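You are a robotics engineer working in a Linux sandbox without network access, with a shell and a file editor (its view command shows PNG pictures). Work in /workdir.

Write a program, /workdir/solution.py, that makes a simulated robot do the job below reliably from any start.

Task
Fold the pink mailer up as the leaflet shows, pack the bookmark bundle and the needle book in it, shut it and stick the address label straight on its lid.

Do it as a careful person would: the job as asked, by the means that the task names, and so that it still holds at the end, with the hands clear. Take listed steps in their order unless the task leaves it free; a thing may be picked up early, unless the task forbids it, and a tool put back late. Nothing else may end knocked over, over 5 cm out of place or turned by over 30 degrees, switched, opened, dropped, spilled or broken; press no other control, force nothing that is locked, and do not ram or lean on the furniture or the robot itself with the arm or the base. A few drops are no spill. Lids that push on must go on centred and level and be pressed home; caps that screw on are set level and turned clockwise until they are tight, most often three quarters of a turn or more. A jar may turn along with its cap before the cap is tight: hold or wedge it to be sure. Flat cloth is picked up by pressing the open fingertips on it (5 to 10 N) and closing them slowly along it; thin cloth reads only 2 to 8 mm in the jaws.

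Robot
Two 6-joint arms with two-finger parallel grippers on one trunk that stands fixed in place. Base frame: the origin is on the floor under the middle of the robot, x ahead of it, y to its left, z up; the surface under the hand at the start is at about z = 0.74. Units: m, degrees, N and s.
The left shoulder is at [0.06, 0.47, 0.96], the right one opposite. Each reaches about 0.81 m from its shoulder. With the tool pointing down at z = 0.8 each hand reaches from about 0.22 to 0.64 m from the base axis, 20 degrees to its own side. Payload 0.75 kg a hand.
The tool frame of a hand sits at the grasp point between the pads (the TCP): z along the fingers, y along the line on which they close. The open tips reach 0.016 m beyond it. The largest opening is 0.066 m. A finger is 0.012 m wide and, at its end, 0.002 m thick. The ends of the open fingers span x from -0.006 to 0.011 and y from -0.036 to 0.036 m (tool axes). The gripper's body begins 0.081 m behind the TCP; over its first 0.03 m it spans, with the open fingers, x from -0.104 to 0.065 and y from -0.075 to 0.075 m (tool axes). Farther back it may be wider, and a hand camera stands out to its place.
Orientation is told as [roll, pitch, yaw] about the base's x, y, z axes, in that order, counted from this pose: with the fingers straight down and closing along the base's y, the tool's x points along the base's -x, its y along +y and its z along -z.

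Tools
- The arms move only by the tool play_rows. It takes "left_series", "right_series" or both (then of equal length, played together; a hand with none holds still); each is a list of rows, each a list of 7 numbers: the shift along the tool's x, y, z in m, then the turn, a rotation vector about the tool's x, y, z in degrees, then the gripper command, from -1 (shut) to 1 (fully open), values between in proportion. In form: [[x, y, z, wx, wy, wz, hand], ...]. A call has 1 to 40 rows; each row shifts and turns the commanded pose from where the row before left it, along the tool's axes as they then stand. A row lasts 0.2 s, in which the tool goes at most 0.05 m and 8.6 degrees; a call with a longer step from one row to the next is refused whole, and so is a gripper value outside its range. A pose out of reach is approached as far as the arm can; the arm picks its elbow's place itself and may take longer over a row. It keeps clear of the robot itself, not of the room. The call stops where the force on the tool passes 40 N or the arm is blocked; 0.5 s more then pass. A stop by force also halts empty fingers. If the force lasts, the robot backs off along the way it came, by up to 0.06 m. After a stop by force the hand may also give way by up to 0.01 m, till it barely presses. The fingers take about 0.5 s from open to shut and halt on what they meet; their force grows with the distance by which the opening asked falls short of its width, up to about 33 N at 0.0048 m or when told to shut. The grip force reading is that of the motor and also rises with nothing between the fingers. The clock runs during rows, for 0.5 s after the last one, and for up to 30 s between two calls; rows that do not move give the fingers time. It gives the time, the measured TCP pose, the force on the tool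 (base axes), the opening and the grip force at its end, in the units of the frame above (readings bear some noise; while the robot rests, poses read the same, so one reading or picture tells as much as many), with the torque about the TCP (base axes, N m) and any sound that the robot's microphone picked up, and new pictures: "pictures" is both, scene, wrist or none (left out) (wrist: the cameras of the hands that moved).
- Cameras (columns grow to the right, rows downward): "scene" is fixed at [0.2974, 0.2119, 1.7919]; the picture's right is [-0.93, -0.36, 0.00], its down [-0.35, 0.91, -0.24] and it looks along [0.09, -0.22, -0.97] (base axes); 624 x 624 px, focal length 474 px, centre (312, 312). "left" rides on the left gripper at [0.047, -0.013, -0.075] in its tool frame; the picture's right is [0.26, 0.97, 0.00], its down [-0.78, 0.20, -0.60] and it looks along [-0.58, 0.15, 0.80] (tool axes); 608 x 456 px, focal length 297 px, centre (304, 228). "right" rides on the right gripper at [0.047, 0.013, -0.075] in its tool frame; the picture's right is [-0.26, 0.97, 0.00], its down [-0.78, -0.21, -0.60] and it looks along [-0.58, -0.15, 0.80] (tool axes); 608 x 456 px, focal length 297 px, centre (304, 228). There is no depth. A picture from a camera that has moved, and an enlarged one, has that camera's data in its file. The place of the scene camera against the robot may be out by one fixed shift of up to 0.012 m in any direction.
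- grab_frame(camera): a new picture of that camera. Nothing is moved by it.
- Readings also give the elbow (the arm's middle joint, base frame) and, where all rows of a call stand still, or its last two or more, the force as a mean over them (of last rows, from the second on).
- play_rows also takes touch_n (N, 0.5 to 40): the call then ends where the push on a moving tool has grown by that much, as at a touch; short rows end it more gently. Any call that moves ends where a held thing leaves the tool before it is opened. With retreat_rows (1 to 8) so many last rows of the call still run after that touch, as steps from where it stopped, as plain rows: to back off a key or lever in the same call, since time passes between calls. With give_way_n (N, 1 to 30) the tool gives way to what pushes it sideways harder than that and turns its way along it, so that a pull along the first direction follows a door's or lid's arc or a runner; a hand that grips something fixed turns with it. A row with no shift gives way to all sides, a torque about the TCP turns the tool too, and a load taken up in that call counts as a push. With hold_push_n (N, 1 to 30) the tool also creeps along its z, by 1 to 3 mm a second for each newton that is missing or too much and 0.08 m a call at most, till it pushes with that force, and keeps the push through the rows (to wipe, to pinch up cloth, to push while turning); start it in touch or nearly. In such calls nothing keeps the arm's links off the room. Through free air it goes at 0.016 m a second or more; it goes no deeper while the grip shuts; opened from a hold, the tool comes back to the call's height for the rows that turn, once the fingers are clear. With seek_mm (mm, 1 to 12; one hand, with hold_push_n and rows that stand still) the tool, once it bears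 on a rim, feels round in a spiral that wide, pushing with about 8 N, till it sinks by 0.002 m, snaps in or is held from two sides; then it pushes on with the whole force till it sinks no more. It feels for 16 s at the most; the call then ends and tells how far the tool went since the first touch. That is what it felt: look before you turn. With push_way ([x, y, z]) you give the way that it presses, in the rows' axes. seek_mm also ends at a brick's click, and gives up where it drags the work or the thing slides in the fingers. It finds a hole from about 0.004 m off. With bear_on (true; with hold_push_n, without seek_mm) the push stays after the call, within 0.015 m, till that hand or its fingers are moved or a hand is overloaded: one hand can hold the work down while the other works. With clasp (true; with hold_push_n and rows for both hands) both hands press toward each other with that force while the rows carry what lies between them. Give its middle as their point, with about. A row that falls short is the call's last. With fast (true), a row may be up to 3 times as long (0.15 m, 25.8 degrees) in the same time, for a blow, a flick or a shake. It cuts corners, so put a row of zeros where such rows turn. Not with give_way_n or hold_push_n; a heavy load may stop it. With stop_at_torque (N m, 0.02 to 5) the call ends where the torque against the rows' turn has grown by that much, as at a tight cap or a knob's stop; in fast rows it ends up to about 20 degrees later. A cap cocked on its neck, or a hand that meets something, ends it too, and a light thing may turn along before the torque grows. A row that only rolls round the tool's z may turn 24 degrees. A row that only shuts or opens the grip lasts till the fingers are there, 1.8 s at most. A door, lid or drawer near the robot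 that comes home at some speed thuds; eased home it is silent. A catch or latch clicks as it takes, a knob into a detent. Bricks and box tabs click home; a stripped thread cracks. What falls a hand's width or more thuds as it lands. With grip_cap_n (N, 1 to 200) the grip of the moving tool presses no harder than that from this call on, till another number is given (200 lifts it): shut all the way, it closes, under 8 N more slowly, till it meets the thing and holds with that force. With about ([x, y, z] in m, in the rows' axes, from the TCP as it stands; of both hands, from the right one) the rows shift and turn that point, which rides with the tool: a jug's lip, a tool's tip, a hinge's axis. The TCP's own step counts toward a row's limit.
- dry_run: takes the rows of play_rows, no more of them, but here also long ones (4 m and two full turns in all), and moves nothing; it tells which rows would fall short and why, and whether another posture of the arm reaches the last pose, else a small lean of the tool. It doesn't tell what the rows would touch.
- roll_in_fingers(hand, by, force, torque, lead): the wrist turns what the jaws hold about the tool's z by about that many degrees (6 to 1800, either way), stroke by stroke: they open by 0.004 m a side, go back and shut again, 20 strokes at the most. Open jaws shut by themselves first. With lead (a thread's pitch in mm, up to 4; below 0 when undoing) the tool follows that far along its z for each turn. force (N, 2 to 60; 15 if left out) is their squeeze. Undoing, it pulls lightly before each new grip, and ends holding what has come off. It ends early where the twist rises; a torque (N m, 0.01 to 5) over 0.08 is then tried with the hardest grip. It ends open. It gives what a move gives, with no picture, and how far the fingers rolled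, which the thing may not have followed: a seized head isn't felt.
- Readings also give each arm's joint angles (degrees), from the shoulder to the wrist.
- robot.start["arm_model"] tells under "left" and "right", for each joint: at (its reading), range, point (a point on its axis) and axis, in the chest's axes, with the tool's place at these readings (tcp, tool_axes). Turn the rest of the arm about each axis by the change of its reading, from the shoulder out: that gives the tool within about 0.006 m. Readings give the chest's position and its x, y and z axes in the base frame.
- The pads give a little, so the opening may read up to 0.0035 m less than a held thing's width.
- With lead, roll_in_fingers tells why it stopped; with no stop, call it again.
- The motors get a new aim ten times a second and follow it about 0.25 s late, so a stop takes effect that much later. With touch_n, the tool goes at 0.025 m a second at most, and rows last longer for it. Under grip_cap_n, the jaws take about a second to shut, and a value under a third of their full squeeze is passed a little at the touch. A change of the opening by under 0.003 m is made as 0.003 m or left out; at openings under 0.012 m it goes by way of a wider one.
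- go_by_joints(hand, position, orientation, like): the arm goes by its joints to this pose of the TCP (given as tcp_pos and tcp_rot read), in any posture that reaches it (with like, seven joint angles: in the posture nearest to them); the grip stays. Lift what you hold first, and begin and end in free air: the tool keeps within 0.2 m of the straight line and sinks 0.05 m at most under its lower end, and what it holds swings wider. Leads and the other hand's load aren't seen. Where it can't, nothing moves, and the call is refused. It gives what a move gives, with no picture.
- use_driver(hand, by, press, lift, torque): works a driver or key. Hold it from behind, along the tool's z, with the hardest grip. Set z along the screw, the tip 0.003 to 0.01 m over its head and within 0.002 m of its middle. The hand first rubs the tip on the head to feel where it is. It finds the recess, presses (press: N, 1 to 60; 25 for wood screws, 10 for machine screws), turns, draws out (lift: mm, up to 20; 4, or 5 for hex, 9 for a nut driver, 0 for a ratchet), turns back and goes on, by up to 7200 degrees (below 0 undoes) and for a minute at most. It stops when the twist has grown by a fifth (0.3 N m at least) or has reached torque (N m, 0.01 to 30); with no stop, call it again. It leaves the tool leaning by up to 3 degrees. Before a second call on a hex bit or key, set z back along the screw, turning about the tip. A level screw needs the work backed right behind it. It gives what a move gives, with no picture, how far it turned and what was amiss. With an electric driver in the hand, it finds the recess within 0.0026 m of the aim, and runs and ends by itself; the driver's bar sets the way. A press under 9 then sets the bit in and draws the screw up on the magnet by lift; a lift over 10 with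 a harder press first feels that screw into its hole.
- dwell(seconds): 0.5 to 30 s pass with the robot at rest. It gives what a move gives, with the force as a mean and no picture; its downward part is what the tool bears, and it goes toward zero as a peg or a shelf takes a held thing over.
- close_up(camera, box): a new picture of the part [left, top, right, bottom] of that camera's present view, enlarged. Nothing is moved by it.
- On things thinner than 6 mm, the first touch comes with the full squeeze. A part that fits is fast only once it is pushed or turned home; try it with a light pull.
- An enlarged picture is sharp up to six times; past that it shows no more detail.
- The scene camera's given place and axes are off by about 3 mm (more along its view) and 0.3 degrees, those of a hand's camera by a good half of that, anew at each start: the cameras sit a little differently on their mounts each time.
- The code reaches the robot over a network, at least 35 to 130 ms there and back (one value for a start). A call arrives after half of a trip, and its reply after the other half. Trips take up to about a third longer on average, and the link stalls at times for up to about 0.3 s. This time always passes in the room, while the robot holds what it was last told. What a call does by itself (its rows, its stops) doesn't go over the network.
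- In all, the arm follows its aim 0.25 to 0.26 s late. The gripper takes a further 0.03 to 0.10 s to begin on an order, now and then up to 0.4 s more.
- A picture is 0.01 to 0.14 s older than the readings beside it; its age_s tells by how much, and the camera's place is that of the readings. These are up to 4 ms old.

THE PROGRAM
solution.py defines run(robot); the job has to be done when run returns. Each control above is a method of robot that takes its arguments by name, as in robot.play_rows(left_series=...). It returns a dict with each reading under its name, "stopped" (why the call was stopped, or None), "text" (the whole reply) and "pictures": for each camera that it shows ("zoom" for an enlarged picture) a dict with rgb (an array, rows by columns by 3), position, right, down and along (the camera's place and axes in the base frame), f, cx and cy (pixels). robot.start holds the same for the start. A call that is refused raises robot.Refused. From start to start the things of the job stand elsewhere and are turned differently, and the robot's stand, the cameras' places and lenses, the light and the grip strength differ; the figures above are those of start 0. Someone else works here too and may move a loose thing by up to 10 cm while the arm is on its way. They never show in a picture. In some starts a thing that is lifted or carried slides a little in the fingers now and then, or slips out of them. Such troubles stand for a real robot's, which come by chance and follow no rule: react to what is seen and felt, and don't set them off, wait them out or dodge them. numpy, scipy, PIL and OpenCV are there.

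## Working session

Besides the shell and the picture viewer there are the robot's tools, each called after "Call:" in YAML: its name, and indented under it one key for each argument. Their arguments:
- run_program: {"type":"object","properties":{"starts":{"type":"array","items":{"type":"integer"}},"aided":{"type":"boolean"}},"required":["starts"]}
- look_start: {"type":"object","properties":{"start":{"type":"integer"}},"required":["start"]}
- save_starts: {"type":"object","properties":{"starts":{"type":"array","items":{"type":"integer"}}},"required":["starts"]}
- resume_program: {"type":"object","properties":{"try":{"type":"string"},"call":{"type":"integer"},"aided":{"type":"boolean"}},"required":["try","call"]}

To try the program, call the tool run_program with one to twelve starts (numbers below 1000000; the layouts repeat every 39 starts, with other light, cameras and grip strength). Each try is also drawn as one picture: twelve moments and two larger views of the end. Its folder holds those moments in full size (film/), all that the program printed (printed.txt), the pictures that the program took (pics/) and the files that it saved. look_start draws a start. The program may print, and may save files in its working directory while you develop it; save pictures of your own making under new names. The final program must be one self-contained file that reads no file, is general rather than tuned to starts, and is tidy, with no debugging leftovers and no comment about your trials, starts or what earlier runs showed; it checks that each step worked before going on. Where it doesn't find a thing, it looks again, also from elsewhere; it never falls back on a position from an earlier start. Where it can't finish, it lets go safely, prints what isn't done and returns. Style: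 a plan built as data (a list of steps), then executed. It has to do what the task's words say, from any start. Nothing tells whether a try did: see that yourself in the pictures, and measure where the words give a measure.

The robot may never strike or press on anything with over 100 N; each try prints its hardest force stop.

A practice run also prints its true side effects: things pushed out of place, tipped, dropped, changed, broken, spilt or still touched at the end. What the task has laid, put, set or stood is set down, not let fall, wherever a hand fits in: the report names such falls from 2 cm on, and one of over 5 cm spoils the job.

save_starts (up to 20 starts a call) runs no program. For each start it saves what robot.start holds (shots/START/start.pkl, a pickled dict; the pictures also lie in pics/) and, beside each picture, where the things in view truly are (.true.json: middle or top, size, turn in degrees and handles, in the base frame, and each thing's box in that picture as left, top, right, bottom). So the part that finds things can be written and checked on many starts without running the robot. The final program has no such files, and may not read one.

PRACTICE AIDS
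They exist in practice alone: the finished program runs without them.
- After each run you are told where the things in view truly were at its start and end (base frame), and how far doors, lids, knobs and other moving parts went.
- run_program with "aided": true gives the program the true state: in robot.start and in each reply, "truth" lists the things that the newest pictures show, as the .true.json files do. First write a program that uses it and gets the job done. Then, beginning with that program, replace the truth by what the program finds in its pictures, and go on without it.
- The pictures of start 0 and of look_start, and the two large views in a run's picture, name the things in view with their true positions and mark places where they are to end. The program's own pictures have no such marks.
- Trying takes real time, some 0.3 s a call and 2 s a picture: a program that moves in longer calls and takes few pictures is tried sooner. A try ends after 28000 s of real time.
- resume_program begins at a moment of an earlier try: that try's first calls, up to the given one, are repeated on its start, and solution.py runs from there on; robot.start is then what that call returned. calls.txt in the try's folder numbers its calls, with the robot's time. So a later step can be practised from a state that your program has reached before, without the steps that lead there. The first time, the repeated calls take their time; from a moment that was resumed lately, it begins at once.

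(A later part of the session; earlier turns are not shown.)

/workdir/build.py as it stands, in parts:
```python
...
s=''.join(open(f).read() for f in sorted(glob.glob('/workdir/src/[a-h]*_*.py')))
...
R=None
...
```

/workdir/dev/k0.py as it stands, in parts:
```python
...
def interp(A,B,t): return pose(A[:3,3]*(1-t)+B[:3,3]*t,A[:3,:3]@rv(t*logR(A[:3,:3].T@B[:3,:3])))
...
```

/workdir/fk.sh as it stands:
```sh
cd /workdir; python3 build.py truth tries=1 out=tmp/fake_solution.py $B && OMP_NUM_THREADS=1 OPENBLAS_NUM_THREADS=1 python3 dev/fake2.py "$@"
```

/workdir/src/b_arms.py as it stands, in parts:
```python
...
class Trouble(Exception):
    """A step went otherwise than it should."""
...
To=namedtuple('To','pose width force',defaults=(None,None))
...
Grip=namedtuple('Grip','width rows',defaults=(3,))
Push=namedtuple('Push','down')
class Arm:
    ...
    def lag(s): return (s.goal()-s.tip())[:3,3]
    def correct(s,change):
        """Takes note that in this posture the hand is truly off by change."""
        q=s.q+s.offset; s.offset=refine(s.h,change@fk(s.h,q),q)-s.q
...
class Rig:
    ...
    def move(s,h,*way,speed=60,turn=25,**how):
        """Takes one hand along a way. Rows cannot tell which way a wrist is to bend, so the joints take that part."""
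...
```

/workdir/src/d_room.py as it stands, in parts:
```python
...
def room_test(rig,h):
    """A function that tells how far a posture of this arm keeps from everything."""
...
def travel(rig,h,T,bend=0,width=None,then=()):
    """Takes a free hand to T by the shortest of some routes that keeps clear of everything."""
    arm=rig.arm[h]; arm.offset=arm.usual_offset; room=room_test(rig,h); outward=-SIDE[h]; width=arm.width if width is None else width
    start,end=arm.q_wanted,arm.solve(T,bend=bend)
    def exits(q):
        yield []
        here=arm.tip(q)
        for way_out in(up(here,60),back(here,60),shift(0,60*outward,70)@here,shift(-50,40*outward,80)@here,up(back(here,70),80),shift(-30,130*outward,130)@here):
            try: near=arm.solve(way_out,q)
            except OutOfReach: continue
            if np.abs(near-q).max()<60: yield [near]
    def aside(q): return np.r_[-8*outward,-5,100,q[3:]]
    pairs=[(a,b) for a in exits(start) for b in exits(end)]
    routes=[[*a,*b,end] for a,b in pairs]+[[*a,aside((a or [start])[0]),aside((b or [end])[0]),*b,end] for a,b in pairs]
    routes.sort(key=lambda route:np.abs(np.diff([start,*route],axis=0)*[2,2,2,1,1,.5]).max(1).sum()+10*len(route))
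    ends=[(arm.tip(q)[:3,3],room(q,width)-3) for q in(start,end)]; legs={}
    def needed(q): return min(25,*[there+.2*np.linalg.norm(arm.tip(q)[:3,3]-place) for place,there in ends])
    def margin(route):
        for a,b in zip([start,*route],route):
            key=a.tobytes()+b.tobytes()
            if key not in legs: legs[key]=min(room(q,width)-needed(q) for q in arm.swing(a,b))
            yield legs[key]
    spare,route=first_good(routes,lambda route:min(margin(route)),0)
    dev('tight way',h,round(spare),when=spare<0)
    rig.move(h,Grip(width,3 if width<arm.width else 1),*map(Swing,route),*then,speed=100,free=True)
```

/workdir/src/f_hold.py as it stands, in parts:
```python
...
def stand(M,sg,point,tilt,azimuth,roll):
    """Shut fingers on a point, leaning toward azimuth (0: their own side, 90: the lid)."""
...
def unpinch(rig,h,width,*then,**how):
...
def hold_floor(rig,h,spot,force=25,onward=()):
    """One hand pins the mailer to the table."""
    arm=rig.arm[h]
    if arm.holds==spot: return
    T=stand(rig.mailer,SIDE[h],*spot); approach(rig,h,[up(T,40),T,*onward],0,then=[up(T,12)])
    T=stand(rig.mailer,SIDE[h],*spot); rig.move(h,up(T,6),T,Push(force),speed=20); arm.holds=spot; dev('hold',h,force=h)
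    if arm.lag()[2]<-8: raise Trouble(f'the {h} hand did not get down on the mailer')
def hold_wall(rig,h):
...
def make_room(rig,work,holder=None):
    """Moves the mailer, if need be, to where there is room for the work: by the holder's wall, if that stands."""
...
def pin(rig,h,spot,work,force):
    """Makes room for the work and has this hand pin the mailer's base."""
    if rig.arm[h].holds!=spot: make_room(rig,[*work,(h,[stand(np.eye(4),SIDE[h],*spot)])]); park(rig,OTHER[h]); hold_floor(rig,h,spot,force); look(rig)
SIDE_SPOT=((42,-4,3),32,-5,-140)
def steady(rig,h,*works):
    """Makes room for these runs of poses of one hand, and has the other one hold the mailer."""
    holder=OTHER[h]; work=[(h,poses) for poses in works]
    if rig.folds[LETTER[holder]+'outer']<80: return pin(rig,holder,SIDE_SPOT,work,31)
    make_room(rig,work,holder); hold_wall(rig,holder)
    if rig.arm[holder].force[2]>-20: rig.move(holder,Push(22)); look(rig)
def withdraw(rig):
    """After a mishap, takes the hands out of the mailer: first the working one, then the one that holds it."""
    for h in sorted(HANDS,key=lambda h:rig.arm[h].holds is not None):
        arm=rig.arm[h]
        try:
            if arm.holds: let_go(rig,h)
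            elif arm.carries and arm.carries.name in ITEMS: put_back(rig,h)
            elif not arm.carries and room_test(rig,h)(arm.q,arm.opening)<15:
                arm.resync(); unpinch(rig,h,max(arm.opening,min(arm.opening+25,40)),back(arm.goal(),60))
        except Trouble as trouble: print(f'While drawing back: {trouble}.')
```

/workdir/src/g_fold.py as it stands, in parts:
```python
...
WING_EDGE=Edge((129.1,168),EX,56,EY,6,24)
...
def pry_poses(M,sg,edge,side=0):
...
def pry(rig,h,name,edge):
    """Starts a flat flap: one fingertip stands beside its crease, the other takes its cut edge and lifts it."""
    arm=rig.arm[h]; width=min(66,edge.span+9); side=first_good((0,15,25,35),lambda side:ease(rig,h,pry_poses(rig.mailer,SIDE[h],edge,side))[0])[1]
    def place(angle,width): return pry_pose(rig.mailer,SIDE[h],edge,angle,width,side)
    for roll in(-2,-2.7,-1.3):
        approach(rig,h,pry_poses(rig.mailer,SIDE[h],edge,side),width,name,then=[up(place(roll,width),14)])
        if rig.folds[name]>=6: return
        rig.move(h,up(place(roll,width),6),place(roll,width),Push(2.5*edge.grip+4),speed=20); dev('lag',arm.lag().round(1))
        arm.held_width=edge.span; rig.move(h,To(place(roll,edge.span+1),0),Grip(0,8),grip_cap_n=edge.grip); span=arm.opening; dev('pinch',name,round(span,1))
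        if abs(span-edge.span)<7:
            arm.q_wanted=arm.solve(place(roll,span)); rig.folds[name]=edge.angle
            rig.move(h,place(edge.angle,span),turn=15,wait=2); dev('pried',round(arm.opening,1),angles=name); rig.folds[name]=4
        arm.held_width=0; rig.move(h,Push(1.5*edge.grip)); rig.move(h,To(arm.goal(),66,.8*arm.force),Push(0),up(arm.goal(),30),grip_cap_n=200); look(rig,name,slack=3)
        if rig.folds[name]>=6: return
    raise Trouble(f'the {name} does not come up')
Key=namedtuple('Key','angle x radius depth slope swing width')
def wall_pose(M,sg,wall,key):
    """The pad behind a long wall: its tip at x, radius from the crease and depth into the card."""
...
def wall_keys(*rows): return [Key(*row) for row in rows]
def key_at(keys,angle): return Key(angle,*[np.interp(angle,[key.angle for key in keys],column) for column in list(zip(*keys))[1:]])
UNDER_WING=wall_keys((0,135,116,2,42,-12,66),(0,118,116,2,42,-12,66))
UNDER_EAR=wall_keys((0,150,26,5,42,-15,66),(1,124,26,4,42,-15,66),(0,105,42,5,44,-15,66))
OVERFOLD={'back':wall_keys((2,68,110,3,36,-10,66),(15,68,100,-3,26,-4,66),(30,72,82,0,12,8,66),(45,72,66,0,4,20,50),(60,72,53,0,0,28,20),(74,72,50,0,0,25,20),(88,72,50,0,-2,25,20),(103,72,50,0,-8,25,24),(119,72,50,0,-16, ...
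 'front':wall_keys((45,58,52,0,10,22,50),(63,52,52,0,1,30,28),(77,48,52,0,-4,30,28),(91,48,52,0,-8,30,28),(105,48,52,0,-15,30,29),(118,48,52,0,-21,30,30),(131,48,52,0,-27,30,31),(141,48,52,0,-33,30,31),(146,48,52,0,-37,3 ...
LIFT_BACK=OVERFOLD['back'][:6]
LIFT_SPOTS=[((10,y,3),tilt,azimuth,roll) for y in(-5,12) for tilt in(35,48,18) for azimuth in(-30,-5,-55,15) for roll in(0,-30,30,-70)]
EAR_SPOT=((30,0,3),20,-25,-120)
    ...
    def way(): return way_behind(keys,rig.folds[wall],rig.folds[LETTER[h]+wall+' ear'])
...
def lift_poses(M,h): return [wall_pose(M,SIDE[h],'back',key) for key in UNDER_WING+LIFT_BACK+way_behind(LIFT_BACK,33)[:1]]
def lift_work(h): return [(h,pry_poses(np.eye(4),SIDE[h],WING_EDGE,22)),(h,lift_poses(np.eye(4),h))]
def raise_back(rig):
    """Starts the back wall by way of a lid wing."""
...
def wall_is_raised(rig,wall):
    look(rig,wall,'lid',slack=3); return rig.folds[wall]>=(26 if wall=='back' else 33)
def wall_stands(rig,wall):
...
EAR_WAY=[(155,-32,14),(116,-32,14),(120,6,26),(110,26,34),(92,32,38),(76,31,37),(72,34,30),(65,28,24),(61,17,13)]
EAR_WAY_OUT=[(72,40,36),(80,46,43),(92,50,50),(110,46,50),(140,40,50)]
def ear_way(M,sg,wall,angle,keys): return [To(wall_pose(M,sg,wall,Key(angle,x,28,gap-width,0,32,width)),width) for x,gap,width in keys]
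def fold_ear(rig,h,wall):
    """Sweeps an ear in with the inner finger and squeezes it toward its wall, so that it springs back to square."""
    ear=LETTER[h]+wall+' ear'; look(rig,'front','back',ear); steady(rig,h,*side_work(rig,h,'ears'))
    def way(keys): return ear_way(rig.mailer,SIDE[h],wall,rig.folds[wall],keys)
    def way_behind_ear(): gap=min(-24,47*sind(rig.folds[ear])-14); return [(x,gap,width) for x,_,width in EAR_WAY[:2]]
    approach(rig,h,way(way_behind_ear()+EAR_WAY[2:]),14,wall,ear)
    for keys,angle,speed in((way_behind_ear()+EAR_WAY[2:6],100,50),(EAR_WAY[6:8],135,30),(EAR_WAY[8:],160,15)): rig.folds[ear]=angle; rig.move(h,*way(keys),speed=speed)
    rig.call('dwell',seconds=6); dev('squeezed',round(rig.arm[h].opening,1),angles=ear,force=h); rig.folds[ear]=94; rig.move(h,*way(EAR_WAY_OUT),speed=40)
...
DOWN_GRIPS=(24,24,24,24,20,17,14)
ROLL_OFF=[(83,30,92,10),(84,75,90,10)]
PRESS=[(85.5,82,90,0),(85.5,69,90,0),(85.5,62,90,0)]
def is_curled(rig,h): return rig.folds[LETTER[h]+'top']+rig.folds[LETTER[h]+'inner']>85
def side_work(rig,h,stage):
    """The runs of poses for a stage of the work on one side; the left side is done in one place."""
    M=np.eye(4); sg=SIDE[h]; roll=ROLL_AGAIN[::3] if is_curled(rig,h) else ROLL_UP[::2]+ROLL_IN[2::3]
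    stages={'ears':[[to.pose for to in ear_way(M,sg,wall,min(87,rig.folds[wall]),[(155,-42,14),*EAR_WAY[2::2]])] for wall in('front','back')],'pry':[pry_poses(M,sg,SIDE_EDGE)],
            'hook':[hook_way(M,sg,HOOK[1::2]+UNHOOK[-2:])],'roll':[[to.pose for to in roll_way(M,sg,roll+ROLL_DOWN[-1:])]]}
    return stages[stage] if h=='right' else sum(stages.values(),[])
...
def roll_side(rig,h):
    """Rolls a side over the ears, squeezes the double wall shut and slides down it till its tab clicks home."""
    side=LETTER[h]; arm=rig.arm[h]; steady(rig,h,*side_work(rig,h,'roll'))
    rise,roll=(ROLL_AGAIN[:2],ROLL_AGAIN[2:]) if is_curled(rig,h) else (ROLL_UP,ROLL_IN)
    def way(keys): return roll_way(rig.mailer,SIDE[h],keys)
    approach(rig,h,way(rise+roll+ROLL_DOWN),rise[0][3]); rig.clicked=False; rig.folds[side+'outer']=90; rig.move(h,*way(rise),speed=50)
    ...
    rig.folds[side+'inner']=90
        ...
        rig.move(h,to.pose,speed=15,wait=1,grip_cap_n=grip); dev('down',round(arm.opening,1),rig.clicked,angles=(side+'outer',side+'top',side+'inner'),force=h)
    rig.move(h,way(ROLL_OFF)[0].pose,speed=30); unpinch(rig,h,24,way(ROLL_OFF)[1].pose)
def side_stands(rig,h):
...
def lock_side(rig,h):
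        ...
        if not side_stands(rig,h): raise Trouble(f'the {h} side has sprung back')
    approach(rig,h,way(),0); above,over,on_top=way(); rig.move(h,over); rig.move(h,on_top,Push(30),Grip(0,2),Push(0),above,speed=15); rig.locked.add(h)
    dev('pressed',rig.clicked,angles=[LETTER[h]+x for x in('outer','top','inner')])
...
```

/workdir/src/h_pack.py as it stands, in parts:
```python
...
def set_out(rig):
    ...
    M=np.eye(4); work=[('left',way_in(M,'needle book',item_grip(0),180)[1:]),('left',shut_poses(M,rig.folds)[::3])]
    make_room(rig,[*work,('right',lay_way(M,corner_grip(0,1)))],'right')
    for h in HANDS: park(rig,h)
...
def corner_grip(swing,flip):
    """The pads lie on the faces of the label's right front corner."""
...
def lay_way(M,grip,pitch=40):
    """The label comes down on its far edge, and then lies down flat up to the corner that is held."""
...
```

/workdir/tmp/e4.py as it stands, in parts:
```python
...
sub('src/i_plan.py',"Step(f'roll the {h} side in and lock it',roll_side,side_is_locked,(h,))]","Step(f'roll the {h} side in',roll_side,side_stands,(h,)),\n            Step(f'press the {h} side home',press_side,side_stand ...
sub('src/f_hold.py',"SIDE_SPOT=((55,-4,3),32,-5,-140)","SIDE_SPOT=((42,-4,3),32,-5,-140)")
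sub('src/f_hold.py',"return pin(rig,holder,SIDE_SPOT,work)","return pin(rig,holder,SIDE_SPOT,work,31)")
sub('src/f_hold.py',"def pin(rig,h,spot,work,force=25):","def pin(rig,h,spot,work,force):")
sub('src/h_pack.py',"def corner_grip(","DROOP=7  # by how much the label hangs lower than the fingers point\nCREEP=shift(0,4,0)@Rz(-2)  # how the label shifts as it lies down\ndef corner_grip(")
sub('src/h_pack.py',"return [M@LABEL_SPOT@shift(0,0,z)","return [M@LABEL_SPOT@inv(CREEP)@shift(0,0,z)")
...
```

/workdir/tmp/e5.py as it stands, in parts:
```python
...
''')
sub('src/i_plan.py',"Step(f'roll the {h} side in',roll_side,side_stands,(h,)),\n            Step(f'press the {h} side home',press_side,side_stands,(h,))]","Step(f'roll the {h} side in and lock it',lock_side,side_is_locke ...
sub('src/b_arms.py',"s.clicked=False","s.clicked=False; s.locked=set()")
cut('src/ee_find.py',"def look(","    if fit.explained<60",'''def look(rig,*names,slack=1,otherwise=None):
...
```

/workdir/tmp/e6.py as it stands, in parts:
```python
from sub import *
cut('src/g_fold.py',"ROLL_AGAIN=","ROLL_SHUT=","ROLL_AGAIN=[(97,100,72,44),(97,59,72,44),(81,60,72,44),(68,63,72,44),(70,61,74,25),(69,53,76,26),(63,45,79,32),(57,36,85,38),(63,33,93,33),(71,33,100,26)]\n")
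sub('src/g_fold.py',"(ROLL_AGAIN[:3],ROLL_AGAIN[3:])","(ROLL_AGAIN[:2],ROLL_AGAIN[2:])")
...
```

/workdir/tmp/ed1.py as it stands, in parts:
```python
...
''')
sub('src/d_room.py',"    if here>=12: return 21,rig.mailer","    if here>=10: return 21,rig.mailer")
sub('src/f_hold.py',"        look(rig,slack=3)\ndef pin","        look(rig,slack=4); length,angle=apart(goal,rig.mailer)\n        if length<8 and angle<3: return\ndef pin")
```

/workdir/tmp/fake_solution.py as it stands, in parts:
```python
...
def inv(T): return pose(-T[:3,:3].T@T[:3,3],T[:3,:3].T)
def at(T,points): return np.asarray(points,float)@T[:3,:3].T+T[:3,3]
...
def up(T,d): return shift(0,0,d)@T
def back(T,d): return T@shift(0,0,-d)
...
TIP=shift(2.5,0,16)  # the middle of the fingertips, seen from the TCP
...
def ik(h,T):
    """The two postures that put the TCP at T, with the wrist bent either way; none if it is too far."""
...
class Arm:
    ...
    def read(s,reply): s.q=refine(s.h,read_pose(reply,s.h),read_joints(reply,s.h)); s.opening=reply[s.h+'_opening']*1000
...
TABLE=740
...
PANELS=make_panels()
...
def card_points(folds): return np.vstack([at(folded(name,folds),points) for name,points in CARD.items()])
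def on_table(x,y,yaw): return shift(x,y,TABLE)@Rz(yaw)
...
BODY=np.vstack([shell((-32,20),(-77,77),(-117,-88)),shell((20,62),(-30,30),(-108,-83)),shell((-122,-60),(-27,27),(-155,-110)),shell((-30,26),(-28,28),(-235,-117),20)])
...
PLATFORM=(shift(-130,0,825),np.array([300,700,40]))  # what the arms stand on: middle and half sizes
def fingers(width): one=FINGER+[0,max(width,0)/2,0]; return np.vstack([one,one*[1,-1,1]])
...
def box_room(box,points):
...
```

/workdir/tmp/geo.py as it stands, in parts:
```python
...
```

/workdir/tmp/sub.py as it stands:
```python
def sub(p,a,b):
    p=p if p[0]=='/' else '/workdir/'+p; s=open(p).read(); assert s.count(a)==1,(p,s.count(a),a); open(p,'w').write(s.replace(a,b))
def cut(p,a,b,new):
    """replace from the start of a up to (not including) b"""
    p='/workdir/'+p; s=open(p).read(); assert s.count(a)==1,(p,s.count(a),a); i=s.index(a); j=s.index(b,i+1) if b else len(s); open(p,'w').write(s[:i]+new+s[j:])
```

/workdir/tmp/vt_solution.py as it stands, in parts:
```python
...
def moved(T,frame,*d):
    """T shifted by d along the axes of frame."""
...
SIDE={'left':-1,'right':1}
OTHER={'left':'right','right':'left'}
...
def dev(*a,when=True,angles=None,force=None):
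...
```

```bash
cd /workdir; cat > tmp/ed5.py <<'E'
from sub import *
G='src/g_fold.py'; F='src/f_hold.py'
sub(G,"UNDER_WING=wall_keys((0,135,116,2,42,-12,66),(0,118,116,2,42,-12,66))","UNDER_WING=wall_keys((0,135,116,3,42,-12,66),(0,118,116,4.5,42,-12,66))")
sub(G,"wall_keys((2,68,110,3,36,-10,66)","wall_keys((2,68,110,4,36,-10,66)")
sub(G,"def lift_work(h): return [(h,pry_poses(np.eye(4),SIDE[h],WING_EDGE,22)),(h,lift_poses(np.eye(4),h))]",
"def lift_work(h):\n    M=np.eye(4); return [(h,pry_poses(M,SIDE[h],WING_EDGE,22)),(h,lift_poses(M,h)),(OTHER[h],[stand(M,-SIDE[h],*LIFT_SPOTS[0])])]")
sub(G,"for azimuth in(-30,-5,-55,15) for roll","for azimuth in(-55,-30,-5,15) for roll")
sub(F,"if arm.lag()[2]<-8: raise Trouble(f'the {h} hand did not get down","if arm.lag()[2]<-5: raise Trouble(f'the {h} hand did not get down")
sub(G,"rig.move(h,place(edge.angle,span),turn=15,wait=2); dev('pried',round(arm.opening,1),angles=name)","rig.move(h,place(20,span),To(place(edge.angle,span),None,np.maximum(arm.force,-23)),turn=15,wait=2); dev('pried',round(arm.opening,1),angles=name,force=h)")
sub(G,"Key(angle,x,28,gap-width,0,32,width)","Key(angle,x,26,gap-width,0,29,width)")
sub(G,"[(155,-42,14),*EAR_WAY[2::2]]","[(155,-42,14),(116,-42,14),*EAR_WAY[2::2]]")
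sub(G,"steady(rig,h,*side_work(rig,h,'ears'))","steady(rig,h,*side_work(rig,h,'ears'),spot=FAR_SPOT)")
sub(F,"SIDE_SPOT=((42,-4,3),32,-5,-140)\ndef steady(rig,h,*works):","SIDE_SPOT=((42,-4,3),32,-5,-140)\nFAR_SPOT=((-10,-4,3),32,-5,-140)\ndef steady(rig,h,*works,spot=SIDE_SPOT):")
sub(F,"return pin(rig,holder,SIDE_SPOT,work,31)","return pin(rig,holder,spot,work+[(holder,[stand(np.eye(4),SIDE[holder],*SIDE_SPOT)])],31)")
sub(G,"ROLL_OFF=[(83,30,92,10),(84,75,90,10)]\nPRESS=[(85.5,82,90,0),(85.5,69,90,0),","ROLL_OFF=[(83,30,92,10),(84,100,90,10)]\nPRESS=[(85.5,102,90,0),(85.5,69,90,0),")
sub(G,"unpinch(rig,h,24,way(ROLL_OFF)[1].pose)","unpinch(rig,h,28,way(ROLL_OFF)[1].pose)")
sub(G,"rig.move(h,over); rig.move(h,on_top,Push(30),Grip(0,2),Push(0),above,speed=15)","rig.move(h,over,speed=40); rig.move(h,on_top,Push(30),Grip(0,2),Push(0),over,speed=15); rig.move(h,above)")
sub(G,">=(26 if wall=='back' else 33)",">=(24 if wall=='back' else 33)")
sub('src/d_room.py',"    rig.move(h,Grip(width,3 if width<arm.width else 1),*map(Swing,route),*then,speed=100,free=True)",
"""    if width<arm.width: rig.move(h,Grip(width,2))
    if arm.is_gripping() and not arm.carries: raise Trouble(f'the {h} fingers have caught hold of something')
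    rig.move(h,Grip(width,1),*map(Swing,route),*then,speed=100,free=True)""")
sub('src/b_arms.py',"    def correct(s,change):","    def is_gripping(s): return s.opening>s.width+2.5\n    def correct(s,change):")
sub(F,"elif not arm.carries and room_test(rig,h)(arm.q,arm.opening)<15:","elif not arm.carries and (arm.is_gripping() or room_test(rig,h)(arm.q,arm.opening)<15):")
sub('src/i_plan.py',"TRIES=4","TRIES=6")
sub('src/h_pack.py',"    make_room(rig,[*work,('right',lay_way(M,corner_grip(0,1)))],'right')","    lay=lay_way(M,corner_grip(0,1)); make_room(rig,[*work,('right',[*lay,moved(lay[-1],M,0,-35,-6)])],'right')")
E
cd tmp; python3 ed5.py; cd ..; grep -h "left_opening\|right_opening" -r runs/087_start23/printed.txt | head -3; (B="" timeout 560 sh fk.sh 19 8 22 23 4 9 0 7 11 25 27 29 30 32 34 35 37 38 2>&1 | cut -c1-250)
```

```text
19: sim 1019s flips 12
   fold the left front ea: r.rail/lid:-4()
   raise the left side: r.rail/lid:-4(steady)
   roll the right side in: l.rail/r.rail:4(roll_side)
8: sim 1026s flips 12
   fold the left front ea: r.rail/lid:-4()
   raise the left side: r.rail/lid:-4(steady)
   roll the right side in: l.rail/r.rail:4(roll_side)
22: sim 1027s flips 14
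  fold the left front ea: tight way right -2
  raise the right side: tight way right -7
   fold the left front ea: r.rail/lid:-4()
   raise the left side: r.rail/lid:-4(steady)
   roll the right side in: r.rail/tuck:-1(roll_side) l.rail/r.rail:4(roll_side)
23: sim 1068s flips 10
  fold the left front ea: tight place 9
   fold the left front ea: r.rail/lid:-4()
   raise the left side: r.rail/lid:-4(steady)
   roll the right side in: l.rail/r.rail:4(roll_side)
4: sim 1074s flips 10
  raise the front wall: tight way right -7
  fold the left front ea: tight place 9
   fold the left front ea: r.rail/lid:-4()
   raise the left side: r.rail/lid:-4(steady)
   roll the right side in: l.rail/r.rail:4(roll_side)
9: sim 1011s flips 10
   raise the back wall: r.hand/leaflet:-4(push_wall)
   fold the left front ea: r.rail/lid:-4()
   raise the left side: r.rail/lid:-4(steady)
   roll the right side in: l.rail/r.rail:4(roll_side)
0: sim 1026s flips 6
   fold the left front ea: r.rail/lid:-4()
   raise the left side: r.rail/lid:-4(steady)
   roll the right side in: l.rail/r.rail:4(roll_side)
7: sim 1024s flips 12
   fold the left front ea: r.rail/lid:-4()
   raise the left side: r.rail/lid:-4(steady)
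   roll the right side in: l.rail/r.rail:4(roll_side)
11: sim 991s flips 12
   fold the left front ea: r.rail/lid:-4()
   raise the left side: r.rail/lid:-4(steady)
   roll the right side in: l.rail/r.rail:4(roll_side)
25: sim 1028s flips 12
   fold the left front ea: r.rail/lid:-4()
   raise the left side: r.rail/lid:-4(steady)
   roll the right side in: l.rail/r.rail:4(roll_side)
27: sim 1000s flips 10
  fold the left front ea: tight way right -1
   fold the left front ea: r.rail/lid:-4()
   raise the left side: r.rail/lid:-4(steady)
   roll the right side in: l.rail/r.rail:4(roll_side)
29: sim 1036s flips 12
   fold the left front ea: r.rail/lid:-4()
   raise the left side: r.rail/lid:-4(steady)
   roll the right side in: l.rail/r.rail:4(roll_side)
   let go of the label: l.rail/r.rail:6(dab)
30: sim 1040s flips 14
   fold the left front ea: r.rail/lid:-4()
   raise the left side: r.rail/lid:-4(steady)
   roll the right side in: l.rail/r.rail:4(roll_side)
32: sim 949s flips 10
   fold the left front ea: r.rail/lid:-4()
   raise the left side: r.rail/lid:-4(steady)
   roll the right side in: l.rail/r.rail:4(roll_side)
   let go of the label: l.rail/r.rail:6(dab)
34: sim 1064s flips 14
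  fold the left front ea: tight way right 0
   raise the back wall: card/tray:3(make_room)
   fold the left front ea: r.rail/lid:-4()
   raise the left side: r.rail/lid:-4(steady)
   roll the right side in: l.rail/r.rail:4(roll_side)
35: sim 1027s flips 10
  fold the left front ea: tight way right -2
  raise the right side: tight way right -4
   fold the left front ea: r.rail/feeder:2(steady) r.rail/lid:-4() l.cam/tray:3()
   fold the left back ear: l.cam/tray:3(approach)
   raise the left side: r.rail/lid:-4(steady)
   roll the right side in: l.rail/r.rail:4(roll_side)
37: sim 1001s flips 12
   fold the left front ea: r.rail/lid:-4()
   raise the left side: r.rail/lid:-4(steady)
   roll the right side in: l.rail/r.rail:4(roll_side)
38: sim 984s flips 12
   fold the left front ea: r.rail/lid:-4()
   raise the left side: r.rail/lid:-4(steady)
   roll the right side in: l.rail/r.rail:4(roll_side)
```

```bash
cd /workdir; cat dev/geo.py | head -40; cat > tmp/y3.py <<'E'
import numpy as np
G={}; exec(open('/workdir/tmp/fake_solution.py').read(),G); G.update(cd=G['cosd'],sd=G['sind']); exec(open('/workdir/dev/geo.py').read(),G); globals().update({k:v for k,v in G.items() if k[0]!='_'})
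f={n:0 for n in PANELS}; f.update({'front':88,'back':86,'lid':-27,'R front ear':-15,'R back ear':-30,'R wing':10,'L wing':10})
M=on_table(370,-30,-95); card=at(M,card_points(f)); tree=cKDTree(card[card[:,2]>TABLE+8]); out=[]
for x in(-10,5):
 for y in(-4,-14):
  for tilt in(25,32,40):
   for az in(-5,-20):
    for roll in(-120,-140,-160,180):
     T=stand(M,1,(x,y,3),tilt,az,roll); pts=np.vstack([at(P,np.vstack([BODY,fingers(0)])) for P in(T,up(T,20),up(T,40),back(T,25))])
     q=ik('right',T@inv(TIP)); out.append((round(tree.query(pts)[0].min()),round(box_room(PLATFORM,pts)),x,y,tilt,az,roll,np.round(q[0]).tolist() if q else None))
for o in sorted(out,reverse=True)[:22]: print(o)
print([o for o in out if o[2:7]==(-10,-4,32,-5,-140)])
E
python3 tmp/y3.py
```

```text
def box_pts(x,y,z,step=8):
    g=[np.linspace(a,b,max(2,int(abs(b-a)/step)+1)) for a,b in (x,y,z)]; P=np.array(np.meshgrid(*g)).reshape(3,-1).T
    return P[np.any([(P[:,i]==g[i][0])|(P[:,i]==g[i][-1]) for i in range(3)],0)]
def cyl_pts(r,z0,z1,step=12):
    a=np.arange(0,360,30); return np.array([(r*cd(t),r*sd(t),z) for z in np.arange(z0,z1+1,step) for t in a])
def finger_pts():
    P=[]
    for d in np.r_[0:20:2,20:89:4]:
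        y0=np.interp(d,[0,25,75,88],[0,1,6,6]); y1=np.interp(d,[0,53,70,88],[2.2,24,26,26]); x0=np.interp(d,[0,75,88],[-5.8,-32,-32]); x1=np.interp(d,[0,55,70,88],[5.8,16,26,26])
        P.append(box_pts((x0,x1),(y0,y1),(-d,-d),3 if d<20 else 6) if d==0 else np.array([(x,y,-d) for x in np.linspace(x0,x1,5) for y in (y0,y1)]+[(x,y,-d) for x in (x0,x1) for y in np.linspace(y0,y1,4)[1:-1]]))
    return np.vstack(P)
FP=finger_pts()
BODYD={'rail':box_pts((-32,20),(-77,77),(-117,-88)),'cam':box_pts((20,62),(-30,30),(-108,-83)),'D405':np.vstack([box_pts((-122,-60),(-27,27),(-155,-110)),box_pts((-60,-30),(-20,20),(-135,-110))]),'wrist':cyl_pts(33,-235,-117)-[2.5,0,0]}
def hand_pts(h,q,w):
    L=links(h,q); T=L[5]@TIP; w=max(w,0)/2; o={}
    for n,s in(('-',-1),('+',1)):
        P=(FP+[0,w,0])*[1,s,1]; k=P[:,2]>-11; o['tip'+n]=at(T,P[k]); o['fing'+n]=at(T,P[~k])
    for n,P in BODYD.items(): o[n]=at(T,P)
    o['fore']=at(L[3],cyl_pts(30,-300,10,20))
    return o
def poly_sd(poly,P):
    poly=np.array(poly,float); a=poly; b=np.roll(poly,-1,0); e=b-a; w=P[:,None]-a
    t=np.clip((w*e).sum(2)/(e*e).sum(1),0,1); d=np.linalg.norm(w-t[...,None]*e,axis=2).min(1)
    c=((a[:,1]>P[:,None,1])!=(b[:,1]>P[:,None,1]))&(w[...,0]<e[:,0]*w[...,1]/np.where(e[:,1]==0,1e-9,e[:,1]))
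    return np.where(c.sum(1)%2==1,-d,d)
def panel_dist(name,T,P):
    Q=at(inv(T),P); z=np.abs(Q[:,2]-THICK/2)-THICK/2; k=z<20
    if not k.any(): return 20
    d=poly_sd(PANELS[name][3],Q[k,:2]); z=z[k]; out=np.where((d>0)|(z>0),np.hypot(np.maximum(d,0),np.maximum(z,0)),np.maximum(d,z)).min()
    s=Q[k,2][(d<0)&(z<12)]-THICK/2
    if len(s) and s.min()<0<s.max(): out=min(out,max(d[z<5].min() if (z<5).any() else -3,-min(-s.min(),s.max())-1.4))
    return out
def box_dist(T,half,P):
    d=np.abs(at(inv(T),P))-half; return (np.linalg.norm(np.maximum(d,0),axis=1)+np.minimum(d.max(1),0)).min()
def clearances(state,M,folds,things={},hands=HANDS):
    """state: hand -> (q,width). returns {(what,what):distance}"""
    pts={h:hand_pts(h,*state[h]) for h in state}; o={}
    Ts={n:M@folded(n,folds) for n in PANELS} if M is not None else {}
    for h in hands:
        for n,P in pts[h].items():
(11, 47, -10, -4, 25, -20, -120, [54.0, 40.0, 94.0, 13.0, 21.0, -142.0])
(11, 46, 5, -4, 25, -20, -120, [53.0, 39.0, 98.0, 15.0, 20.0, -145.0])
(9, 52, -10, -14, 25, -5, -120, [52.0, 41.0, 94.0, 27.0, 26.0, -170.0])
(8, 47, -10, -4, 25, -20, -140, [54.0, 40.0, 94.0, 13.0, 21.0, -162.0])
(8, 38, -10, -4, 32, -20, -120, [54.0, 39.0, 100.0, 33.0, 11.0, -163.0])
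(8, 36, 5, -4, 32, -20, -120, [52.0, 38.0, 104.0, 42.0, 10.0, -172.0])
(7, 89, -10, -4, 25, -20, 180, [54.0, 40.0, 94.0, 13.0, 21.0, 158.0])
(7, 88, 5, -4, 25, -20, 180, [53.0, 39.0, 98.0, 15.0, 20.0, 154.0])
(7, 62, -10, -4, 25, -5, -120, [51.0, 41.0, 92.0, 27.0, 27.0, -171.0])
(7, 61, 5, -4, 25, -5, -120, [50.0, 40.0, 95.0, 29.0, 26.0, -174.0])
(7, 59, -10, -4, 32, -5, -120, [50.0, 40.0, 97.0, 49.0, 21.0, 166.0])
(6, 96, -10, -14, 25, -5, 180, [52.0, 41.0, 94.0, 27.0, 26.0, 130.0])
(6, 57, 5, -4, 32, -5, -120, [49.0, 39.0, 101.0, 53.0, 20.0, 161.0])
(6, 52, 5, -14, 25, -20, -160, [54.0, 38.0, 99.0, 14.0, 19.0, 176.0])
(6, 51, 5, -14, 25, -5, -120, [51.0, 39.0, 97.0, 29.0, 25.0, -173.0])
(6, 47, 5, -14, 32, -5, -120, [50.0, 38.0, 102.0, 55.0, 19.0, 160.0])
(6, 46, 5, -4, 25, -20, -140, [53.0, 39.0, 98.0, 15.0, 20.0, -165.0])
(5, 94, 5, -14, 25, -5, 180, [51.0, 39.0, 97.0, 29.0, 25.0, 126.0])
(5, 65, -10, -14, 25, -5, -140, [52.0, 41.0, 94.0, 27.0, 26.0, 170.0])
(5, 64, 5, -14, 25, -5, -140, [51.0, 39.0, 97.0, 29.0, 25.0, 166.0])
(5, 57, 5, -4, 32, -20, -160, [52.0, 37.0, 104.0, 42.0, 10.0, 147.0])
(5, 54, -10, -4, 40, -5, -120, [48.0, 40.0, 103.0, 86.0, 20.0, 129.0])
[(3, 72, -10, -4, 32, -5, -140, [50.0, 40.0, 98.0, 49.0, 21.0, 146.0])]
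```

```bash
cd /workdir; python3 - <<'E'
s=open('tmp/y3.py').read()
s=s.replace("for x in(-10,5):","for x in(-10,):").replace("for y in(-4,-14)","for y in(-4,-10)").replace("(25,32,40)","(12,18,25,32)").replace("(-5,-20)","(10,-5,-20)").replace("(-120,-140,-160,180)","(-75,-90,-105,-120,90,105)")
open('tmp/y3.py','w').write(s)
E
python3 tmp/y3.py
```

```text
(14, 60, -10, -4, 12, -20, -105, [55.0, 45.0, 80.0, 3.0, 43.0, -117.0])
(14, 55, -10, -4, 18, -20, -120, [55.0, 43.0, 87.0, 6.0, 33.0, -135.0])
(13, 62, -10, -4, 12, -20, -120, [55.0, 45.0, 80.0, 3.0, 43.0, -132.0])
(12, 75, -10, -4, 12, -20, -75, [55.0, 45.0, 80.0, 3.0, 43.0, -87.0])
(12, 68, -10, -10, 12, 10, -75, [53.0, 46.0, 78.0, 11.0, 47.0, -123.0])
(12, 63, -10, -10, 12, -5, -105, [54.0, 45.0, 80.0, 7.0, 44.0, -135.0])
(12, 61, -10, -10, 12, -5, -90, [54.0, 45.0, 80.0, 7.0, 44.0, -120.0])
(12, 56, -10, -10, 12, -20, -120, [56.0, 45.0, 81.0, 3.0, 42.0, -131.0])
(11, 67, -10, -4, 12, -5, -90, [54.0, 46.0, 79.0, 7.0, 45.0, -121.0])
(11, 60, -10, -10, 18, -5, -105, [53.0, 43.0, 86.0, 14.0, 35.0, -142.0])
(11, 60, -10, -10, 18, -5, -120, [53.0, 43.0, 87.0, 14.0, 35.0, -157.0])
(11, 56, -10, -10, 25, -5, -120, [52.0, 41.0, 93.0, 27.0, 26.0, -170.0])
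(11, 47, -10, -4, 25, -20, -120, [54.0, 40.0, 94.0, 13.0, 21.0, -142.0])
(10, 65, -10, -10, 12, -5, -75, [54.0, 45.0, 80.0, 7.0, 44.0, -105.0])
(10, 63, -10, -4, 12, -20, -90, [55.0, 45.0, 80.0, 3.0, 43.0, -102.0])
(10, 62, -10, -10, 12, -5, -120, [54.0, 45.0, 80.0, 7.0, 44.0, -151.0])
(10, 57, -10, -10, 25, -5, -105, [52.0, 41.0, 93.0, 27.0, 26.0, -155.0])
(9, 65, -10, -4, 18, -5, -90, [53.0, 43.0, 85.0, 14.0, 36.0, -127.0])
(9, 54, -10, -10, 12, -20, -105, [56.0, 45.0, 81.0, 3.0, 42.0, -116.0])
(9, 53, -10, -10, 32, -5, -120, [50.0, 40.0, 98.0, 50.0, 20.0, 166.0])
(9, 49, -10, -10, 18, -20, -120, [55.0, 42.0, 88.0, 6.0, 32.0, -134.0])
(8, 77, -10, -10, 12, 10, -120, [53.0, 46.0, 78.0, 11.0, 47.0, -169.0])
[]
```

```bash
cd /workdir; python3 - <<'E'
import sys; sys.path.insert(0,'tmp')
from sub import *
sub('src/f_hold.py',"FAR_SPOT=((-10,-4,3),32,-5,-140)","FAR_SPOT=((-10,-4,3),18,-18,-118)")
E
(B="stop=9" timeout 570 sh fk.sh 2>&1 | grep -v ": sim\|l.rail/r.rail:4" | cut -c1-250 | sort | uniq -c | sort -rn | head -40)
```

```text
      3   raise the front wall: tight way right -7
      3   fold the left front ea: tight way right 0
      3   fold the left front ea: tight way right -2
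      2   fold the left front ea: tight way right -1
      2    raise the back wall: card/feeder:1(make_room)
      1   stand the back wall up: tight way right -4
      1   raise the left side: tight place 9
      1   raise the left side: tight place 7
      1   raise the left side: tight place 3
      1   raise the left side: tight place 1
      1   raise the left side: tight place -3
      1   fold the left front ea: tight place 9
      1   fold the left front ea: tight place 7
      1   fold the left front ea: tight place 3
      1   fold the left front ea: tight place 1
      1   fold the left front ea: tight place -3
      1    stand the back wall up: card/tray:1(pin)
      1    roll the left side in : card/feeder:1(roll_side)
      1    raise the left side: l.cam/tray:0(steady)
      1    raise the left side: card/feeder:1(steady)
      1    raise the back wall: r.hand/leaflet:-4(push_wall)
      1    raise the back wall: card/tray:3(make_room)
      1    fold the left front ea: r.rail/feeder:3(steady) l.cam/tray:2()
      1    fold the left front ea: r.rail/feeder:2(steady) l.cam/tray:3()
      1    fold the left front ea: r.rail/feeder:-1(steady) card/feeder:1(steady) l.cam/tray:1(approach)
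      1    fold the left front ea: r.rail/feeder:-1(steady)
      1    fold the left front ea: r.cam/feeder:0(steady)
      1    fold the left front ea: r.cam/feeder:-1(steady) l.cam/tray:2()
      1    fold the left back ear: l.cam/tray:3(approach)
      1    fold the left back ear: l.cam/tray:2(approach)
      1    fold the left back ear: l.cam/tray:0()
      1    fold the left back ear: l.cam/tray:-2(approach)
      1    fold the left back ear: card/feeder:1(approach)
```

```bash
cd /workdir; python3 - <<'E'
import sys; sys.path.insert(0,'tmp')
from sub import *
sub('src/g_fold.py',"def ear_way(M,sg,wall,angle,keys): return [To(wall_pose(M,sg,wall,Key(angle,x,26,gap-width,0,29,width)),width) for x,gap,width in keys]",
"def ear_way(M,sg,wall,angle,keys):\n    \"\"\"The hand sinks a little as it goes in, to pass under the lid's wing.\"\"\"\n    def key(x,gap,width): sunk=np.interp(x,[68,92],[3.5,0]); return Key(angle,x,28-sunk,gap-width,0,32-sunk,width)\n    return [To(wall_pose(M,sg,wall,key(*row)),row[2]) for row in keys]")
E
(B="stop=9" timeout 575 sh fk.sh 2>&1 | cut -c1-200 | awk '/: sim/{h=$1; next} {print h,$0}')
```

```text
2:   stand the back wall up: tight way right -4
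2:    stand the back wall up: card/tray:1(pin)
2:    fold the left front ea: r.cam/feeder:-1(steady)
3:   raise the front wall: tight way right -7
3:   fold the left front ea: tight place 3
3:   raise the left side: tight place 3
3:    fold the left back ear: l.cam/tray:3(approach)
4:   raise the front wall: tight way right -7
5:   raise the front wall: tight way right -7
9:    raise the back wall: r.hand/leaflet:-4(push_wall)
13:   fold the left front ea: tight way right -2
14:    raise the back wall: card/feeder:1(make_room)
14:    fold the left front ea: r.rail/feeder:3(steady)
17:   fold the left front ea: tight place 5
17:   fold the left front ea: tight way right 0
17:   raise the left side: tight place 5
17:    fold the left front ea: r.rail/feeder:-1(steady)
17:    fold the left back ear: l.cam/tray:3(approach)
22:   fold the left front ea: tight way right -1
27:   fold the left front ea: tight way right -1
31:    raise the back wall: card/feeder:1(make_room)
34:   fold the left front ea: tight way right 0
34:    raise the back wall: card/tray:3(make_room)
35:    fold the left front ea: r.rail/feeder:2(steady)
36:   fold the left front ea: tight place 9
36:   fold the left front ea: tight way right 0
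36:   raise the left side: tight place 9
36:    fold the left front ea: r.rail/feeder:-1(steady)
```

```bash
cd /workdir; python3 build.py quiet; cat > tr.sh <<'E'
# sh tr.sh RUN : troubles of each start
for d in /workdir/runs/$1_start*; do echo "=== ${d##*/} $(tail -1 $d/log.txt | cut -c1-30) $(grep -c . $d/printed.txt)"; awk '/ == /{step=$4} /tight|NOTE|TROUBLE|stop:|unsettled|astray|unsure|NOT DONE/ && !/held thing/ {k=step $3 $4; if($3=="NOTE")k=step; if(k!=last)print "  step" step, substr($0,1,125); last=k}' $d/log.txt; done
E
```

```text
(no output)
```

Call:
run_program:
  starts: [19,23,3,17,7,11,25,27,29,30,32,34]
  aided: true

```text
start 19: the program ran to its end; ended at 1248 s after 873 calls; force stops 0; side effects: none; picture: runs/089_start19/film.png
truly, at the start (base frame, m): pink mailer middle [0.271, 0.055, 0.741], turned -99.0 degrees; bookmark bundle middle [0.353, 0.44, 0.753], turned -6.0 degrees; pink mailer inside top [0.275, 0.054, 0.743], turned -99.0 degrees; needle book middle [0.338, 0.336, 0.753], turned -12.0 degrees; address label middle [0.337, -0.35, 0.815], turned -98.0 degrees; pink mailer right outer wall middle [0.252, -0.064, 0.741], turned to -0.0 degrees (shut 90.0, open 0.0); white order tray middle [0.345, 0.385, 0.746], turned -8.0 degrees; pink mailer right back ear middle [0.332, -0.067, 0.741], turned to 0.0 degrees (shut 90.0, open 0.0); pink mailer back wall middle [0.351, 0.042, 0.741], turned to -0.0 degrees (shut 90.0, open 0.0); pink mailer right wall top middle [0.246, -0.097, 0.741], turned to -0.0 degrees (shut 90.0, open 0.0); pink mailer right front ear middle [0.175, -0.041, 0.741], turned to -0.0 degrees (shut 90.0, open 0.0); pink mailer front wall middle [0.192, 0.068, 0.741], turned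 to 0.0 degrees (shut 90.0, open 0.0); pink mailer right inner wall middle [0.241, -0.128, 0.741], turned to -0.0 degrees (shut 90.0, open 0.0); pink mailer right lid wing middle [0.413, -0.071, 0.741], turned to 0.0 degrees (shut 90.0, open 0.0); pink mailer lid middle [0.43, 0.029, 0.741], turned to -0.0 degrees (shut 90.0, open 0.0); pink mailer left back ear middle [0.368, 0.15, 0.741], turned to 0.0 degrees (shut 90.0, open 0.0)
truly, at the end (base frame, m): address label middle [0.396, -0.005, 0.8], turned -80.0 degrees; label feeder middle [0.384, -0.356, 0.777], turned -98.0 degrees; white order tray middle [0.345, 0.385, 0.746], turned -8.0 degrees; yellow t-shirt middle [0.5, -0.58, 0.78], its own corners (two of the hem, then the upper outer ends) [[0.487, -0.61, 0.751], [0.496, -0.552, 0.747], [0.471, -0.494, 0.746], [0.554, -0.63, 0.746]], the middle of its top edge [0.504, -0.537, 0.791], 17% lying open; pink mailer left wall top middle [0.376, 0.107, 0.8], turned to 93.1 degrees (shut 90.0, open 0.0); pink mailer left outer wall middle [0.375, 0.11, 0.771], turned to 89.5 degrees (shut 90.0, open 0.0); pink mailer left inner wall middle [0.376, 0.103, 0.771], turned to 86.2 degrees (shut 90.0, open 0.0); pink mailer left lid wing middle [0.378, 0.098, 0.777], turned to 93.4 degrees (shut 90.0, open 0.0); pink mailer right wall top middle [0.406, -0.066, 0.8], turned to 93.6 degrees (shut 90.0, open 0.0); cream sewing basket middle [0.602, -0.572, 0.767], turned -90.0 degrees; pink mailer right outer wall middle [0.407, -0.069, 0.771], turned to 89.5 degrees (shut 90.0, open 0.0); pink mailer right inner wall middle [0.406, -0.062, 0.771], turned to 85.7 degrees (shut 90.0, open 0.0); pink mailer right lid wing middle [0.406, -0.056, 0.777], turned to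 93.8 degrees (shut 90.0, open 0.0); pink mailer lid middle [0.391, 0.021, 0.798], turned to 91.5 degrees (shut 90.0, open 0.0); pink mailer front wall middle [0.34, 0.011, 0.771], turned to 89.3 degrees (shut 90.0, open 0.0); pink mailer tuck flap middle [0.343, 0.012, 0.77], turned to 88.1 degrees (shut 90.0, open 0.0)
truly, parts that move: pink mailer right outer wall turns from 90 (shut) to 0 (open) degrees: -0 at the start, -4.7 to 90.5 on the way, 89.5 at the end; pink mailer right back ear turns from 90 (shut) to 0 (open) degrees: 0 at the start, -50.6 to 159.4 on the way, 89.5 at the end; pink mailer back wall turns from 90 (shut) to 0 (open) degrees: -0 at the start, -0.1 to 152.5 on the way, 91.2 at the end; pink mailer right wall top turns from 90 (shut) to 0 (open) degrees: -0 at the start, -0.2 to 95.6 on the way, 93.6 at the end; pink mailer right front ear turns from 90 (shut) to 0 (open) degrees: -0 at the start, -35.7 to 158.7 on the way, 89.4 at the end; pink mailer front wall turns from 90 (shut) to 0 (open) degrees: 0 at the start, 0 to 148.7 on the way, 89.3 at the end; pink mailer right inner wall turns from 90 (shut) to 0 (open) degrees: -0 at the start, -0 to 117.8 on the way, 85.7 at the end; pink mailer right lid wing turns from 90 (shut) to 0 (open) degrees: 0 at the start, -0.4 to 160.7 on the way, 93.8 at the end
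calls 873 sim 1248 real 1189

start 23: the program ran to its end; ended at 1225 s after 867 calls; force stops 0; side effects: none; picture: runs/089_start23/film.png
truly, at the start (base frame, m): pink mailer middle [0.277, -0.027, 0.741], turned -113.0 degrees; bookmark bundle middle [0.473, 0.371, 0.753], turned -16.0 degrees; pink mailer inside top [0.28, -0.029, 0.743], turned -113.0 degrees; needle book middle [0.441, 0.271, 0.753], turned -22.0 degrees; address label middle [0.319, -0.408, 0.815], turned -83.0 degrees; pink mailer back wall middle [0.352, -0.059, 0.741], turned to -0.0 degrees (shut 90.0, open 0.0); pink mailer right back ear middle [0.307, -0.16, 0.741], turned to 0.0 degrees (shut 90.0, open 0.0); pink mailer lid middle [0.425, -0.09, 0.741], turned to -0.0 degrees (shut 90.0, open 0.0); pink mailer right lid wing middle [0.385, -0.183, 0.741], turned to 0.0 degrees (shut 90.0, open 0.0); pink mailer right outer wall middle [0.23, -0.138, 0.741], turned to -0.0 degrees (shut 90.0, open 0.0); pink mailer right wall top middle [0.217, -0.169, 0.741], turned to -0.0 degrees (shut 90.0, open 0.0); pink mailer left back ear middle [0.393, 0.043, 0.741], turned to 0.0 degrees (shut 90.0, open 0.0); pink mailer front wall middle [0.202, 0.004, 0.741], turned to 0.0 degrees (shut 90.0, open 0.0); pink mailer right inner wall middle [0.205, -0.198, 0.741], turned to -0.0 degrees (shut 90.0, open 0.0); pink mailer left lid wing middle [0.464, 0.003, 0.741], turned to 0.0 degrees (shut 90.0, open 0.0); pink mailer tuck flap middle [0.494, -0.119, 0.741], turned to -0.0 degrees (shut 90.0, open 0.0)
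truly, at the end (base frame, m): pink mailer middle [0.364, 0.017, 0.741], turned -88.0 degrees; address label middle [0.362, -0.003, 0.8], turned -87.0 degrees; label feeder middle [0.367, -0.402, 0.777], turned -83.0 degrees; white order tray middle [0.456, 0.318, 0.746], turned -18.0 degrees; pink mailer left wall top middle [0.362, 0.105, 0.8], turned to 93.5 degrees (shut 90.0, open 0.0); pink mailer left front ear middle [0.332, 0.104, 0.77], turned to 89.4 degrees (shut 90.0, open 0.0); pink mailer left outer wall middle [0.362, 0.108, 0.771], turned to 89.5 degrees (shut 90.0, open 0.0); pink mailer left inner wall middle [0.362, 0.101, 0.771], turned to 85.8 degrees (shut 90.0, open 0.0); yellow t-shirt middle [0.501, -0.629, 0.78], its own corners (two of the hem, then the upper outer ends) [[0.487, -0.66, 0.751], [0.497, -0.602, 0.747], [0.471, -0.544, 0.746], [0.554, -0.68, 0.746]], the middle of its top edge [0.504, -0.587, 0.791], 17% lying open; pink mailer left lid wing middle [0.363, 0.095, 0.777], turned to 94.9 degrees (shut 90.0, open 0.0); pink mailer right wall top middle [0.366, -0.071, 0.8], turned to 93.5 degrees (shut 90.0, open 0.0); pink mailer right front ear middle [0.337, -0.071, 0.77], turned to 89.4 degrees (shut 90.0, open 0.0); pink mailer right outer wall middle [0.366, -0.074, 0.771], turned to 89.5 degrees (shut 90.0, open 0.0); pink mailer right inner wall middle [0.366, -0.067, 0.771], turned to 85.8 degrees (shut 90.0, open 0.0); pink mailer right lid wing middle [0.367, -0.061, 0.777], turned to 93.7 degrees (shut 90.0, open 0.0); pink mailer lid middle [0.364, 0.017, 0.798], turned to 91.5 degrees (shut 90.0, open 0.0)
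truly, parts that move: pink mailer back wall turns from 90 (shut) to 0 (open) degrees: -0 at the start, -0.1 to 154.1 on the way, 91.2 at the end; pink mailer right back ear turns from 90 (shut) to 0 (open) degrees: 0 at the start, -56.2 to 163.3 on the way, 89.5 at the end; pink mailer lid turns from 90 (shut) to 0 (open) degrees: -0 at the start, -59.1 to 91.5 on the way, 91.5 at the end; pink mailer right lid wing turns from 90 (shut) to 0 (open) degrees: 0 at the start, 0 to 160 on the way, 93.7 at the end; pink mailer right outer wall turns from 90 (shut) to 0 (open) degrees: -0 at the start, -7.3 to 90.6 on the way, 89.5 at the end; pink mailer right wall top turns from 90 (shut) to 0 (open) degrees: -0 at the start, -0.6 to 98.4 on the way, 93.5 at the end; pink mailer left back ear turns from 90 (shut) to 0 (open) degrees: 0 at the start, -56.2 to 156.2 on the way, 89.5 at the end; pink mailer front wall turns from 90 (shut) to 0 (open) degrees: 0 at the start, 0 to 147 on the way, 89.3 at the end
calls 867 sim 1225 real 1163

start 3: the program ran to its end; ended at 1261 s after 887 calls; force stops 0; side effects: none; picture: runs/089_start3/film.png
truly, at the start (base frame, m): pink mailer middle [0.345, -0.04, 0.741], turned -106.0 degrees; bookmark bundle middle [0.514, 0.212, 0.753], turned 163.0 degrees; pink mailer inside top [0.349, -0.041, 0.743], turned -106.0 degrees; needle book middle [0.548, 0.311, 0.753], turned 157.0 degrees; address label middle [0.432, -0.42, 0.815], turned -82.0 degrees; pink mailer left front ear middle [0.299, 0.087, 0.741], turned to -0.0 degrees (shut 90.0, open 0.0); pink mailer right front ear middle [0.239, -0.124, 0.741], turned to -0.0 degrees (shut 90.0, open 0.0); pink mailer left outer wall middle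 [0.379, 0.076, 0.741], turned to -0.0 degrees (shut 90.0, open 0.0); pink mailer front wall middle [0.268, -0.018, 0.741], turned to 0.0 degrees (shut 90.0, open 0.0); pink mailer right outer wall middle [0.312, -0.156, 0.741], turned to -0.0 degrees (shut 90.0, open 0.0); pink mailer left wall top middle [0.388, 0.107, 0.741], turned to -0.0 degrees (shut 90.0, open 0.0); pink mailer left inner wall middle [0.397, 0.138, 0.741], turned to -0.0 degrees (shut 90.0, open 0.0); pink mailer right wall top middle [0.303, -0.188, 0.741], turned to -0.0 degrees (shut 90.0, open 0.0); pink mailer right inner wall middle [0.294, -0.218, 0.741], turned to -0.0 degrees (shut 90.0, open 0.0); pink mailer right back ear middle [0.391, -0.168, 0.741], turned to 0.0 degrees (shut 90.0, open 0.0); pink mailer back wall middle [0.423, -0.063, 0.741], turned to -0.0 degrees (shut 90.0, open 0.0)
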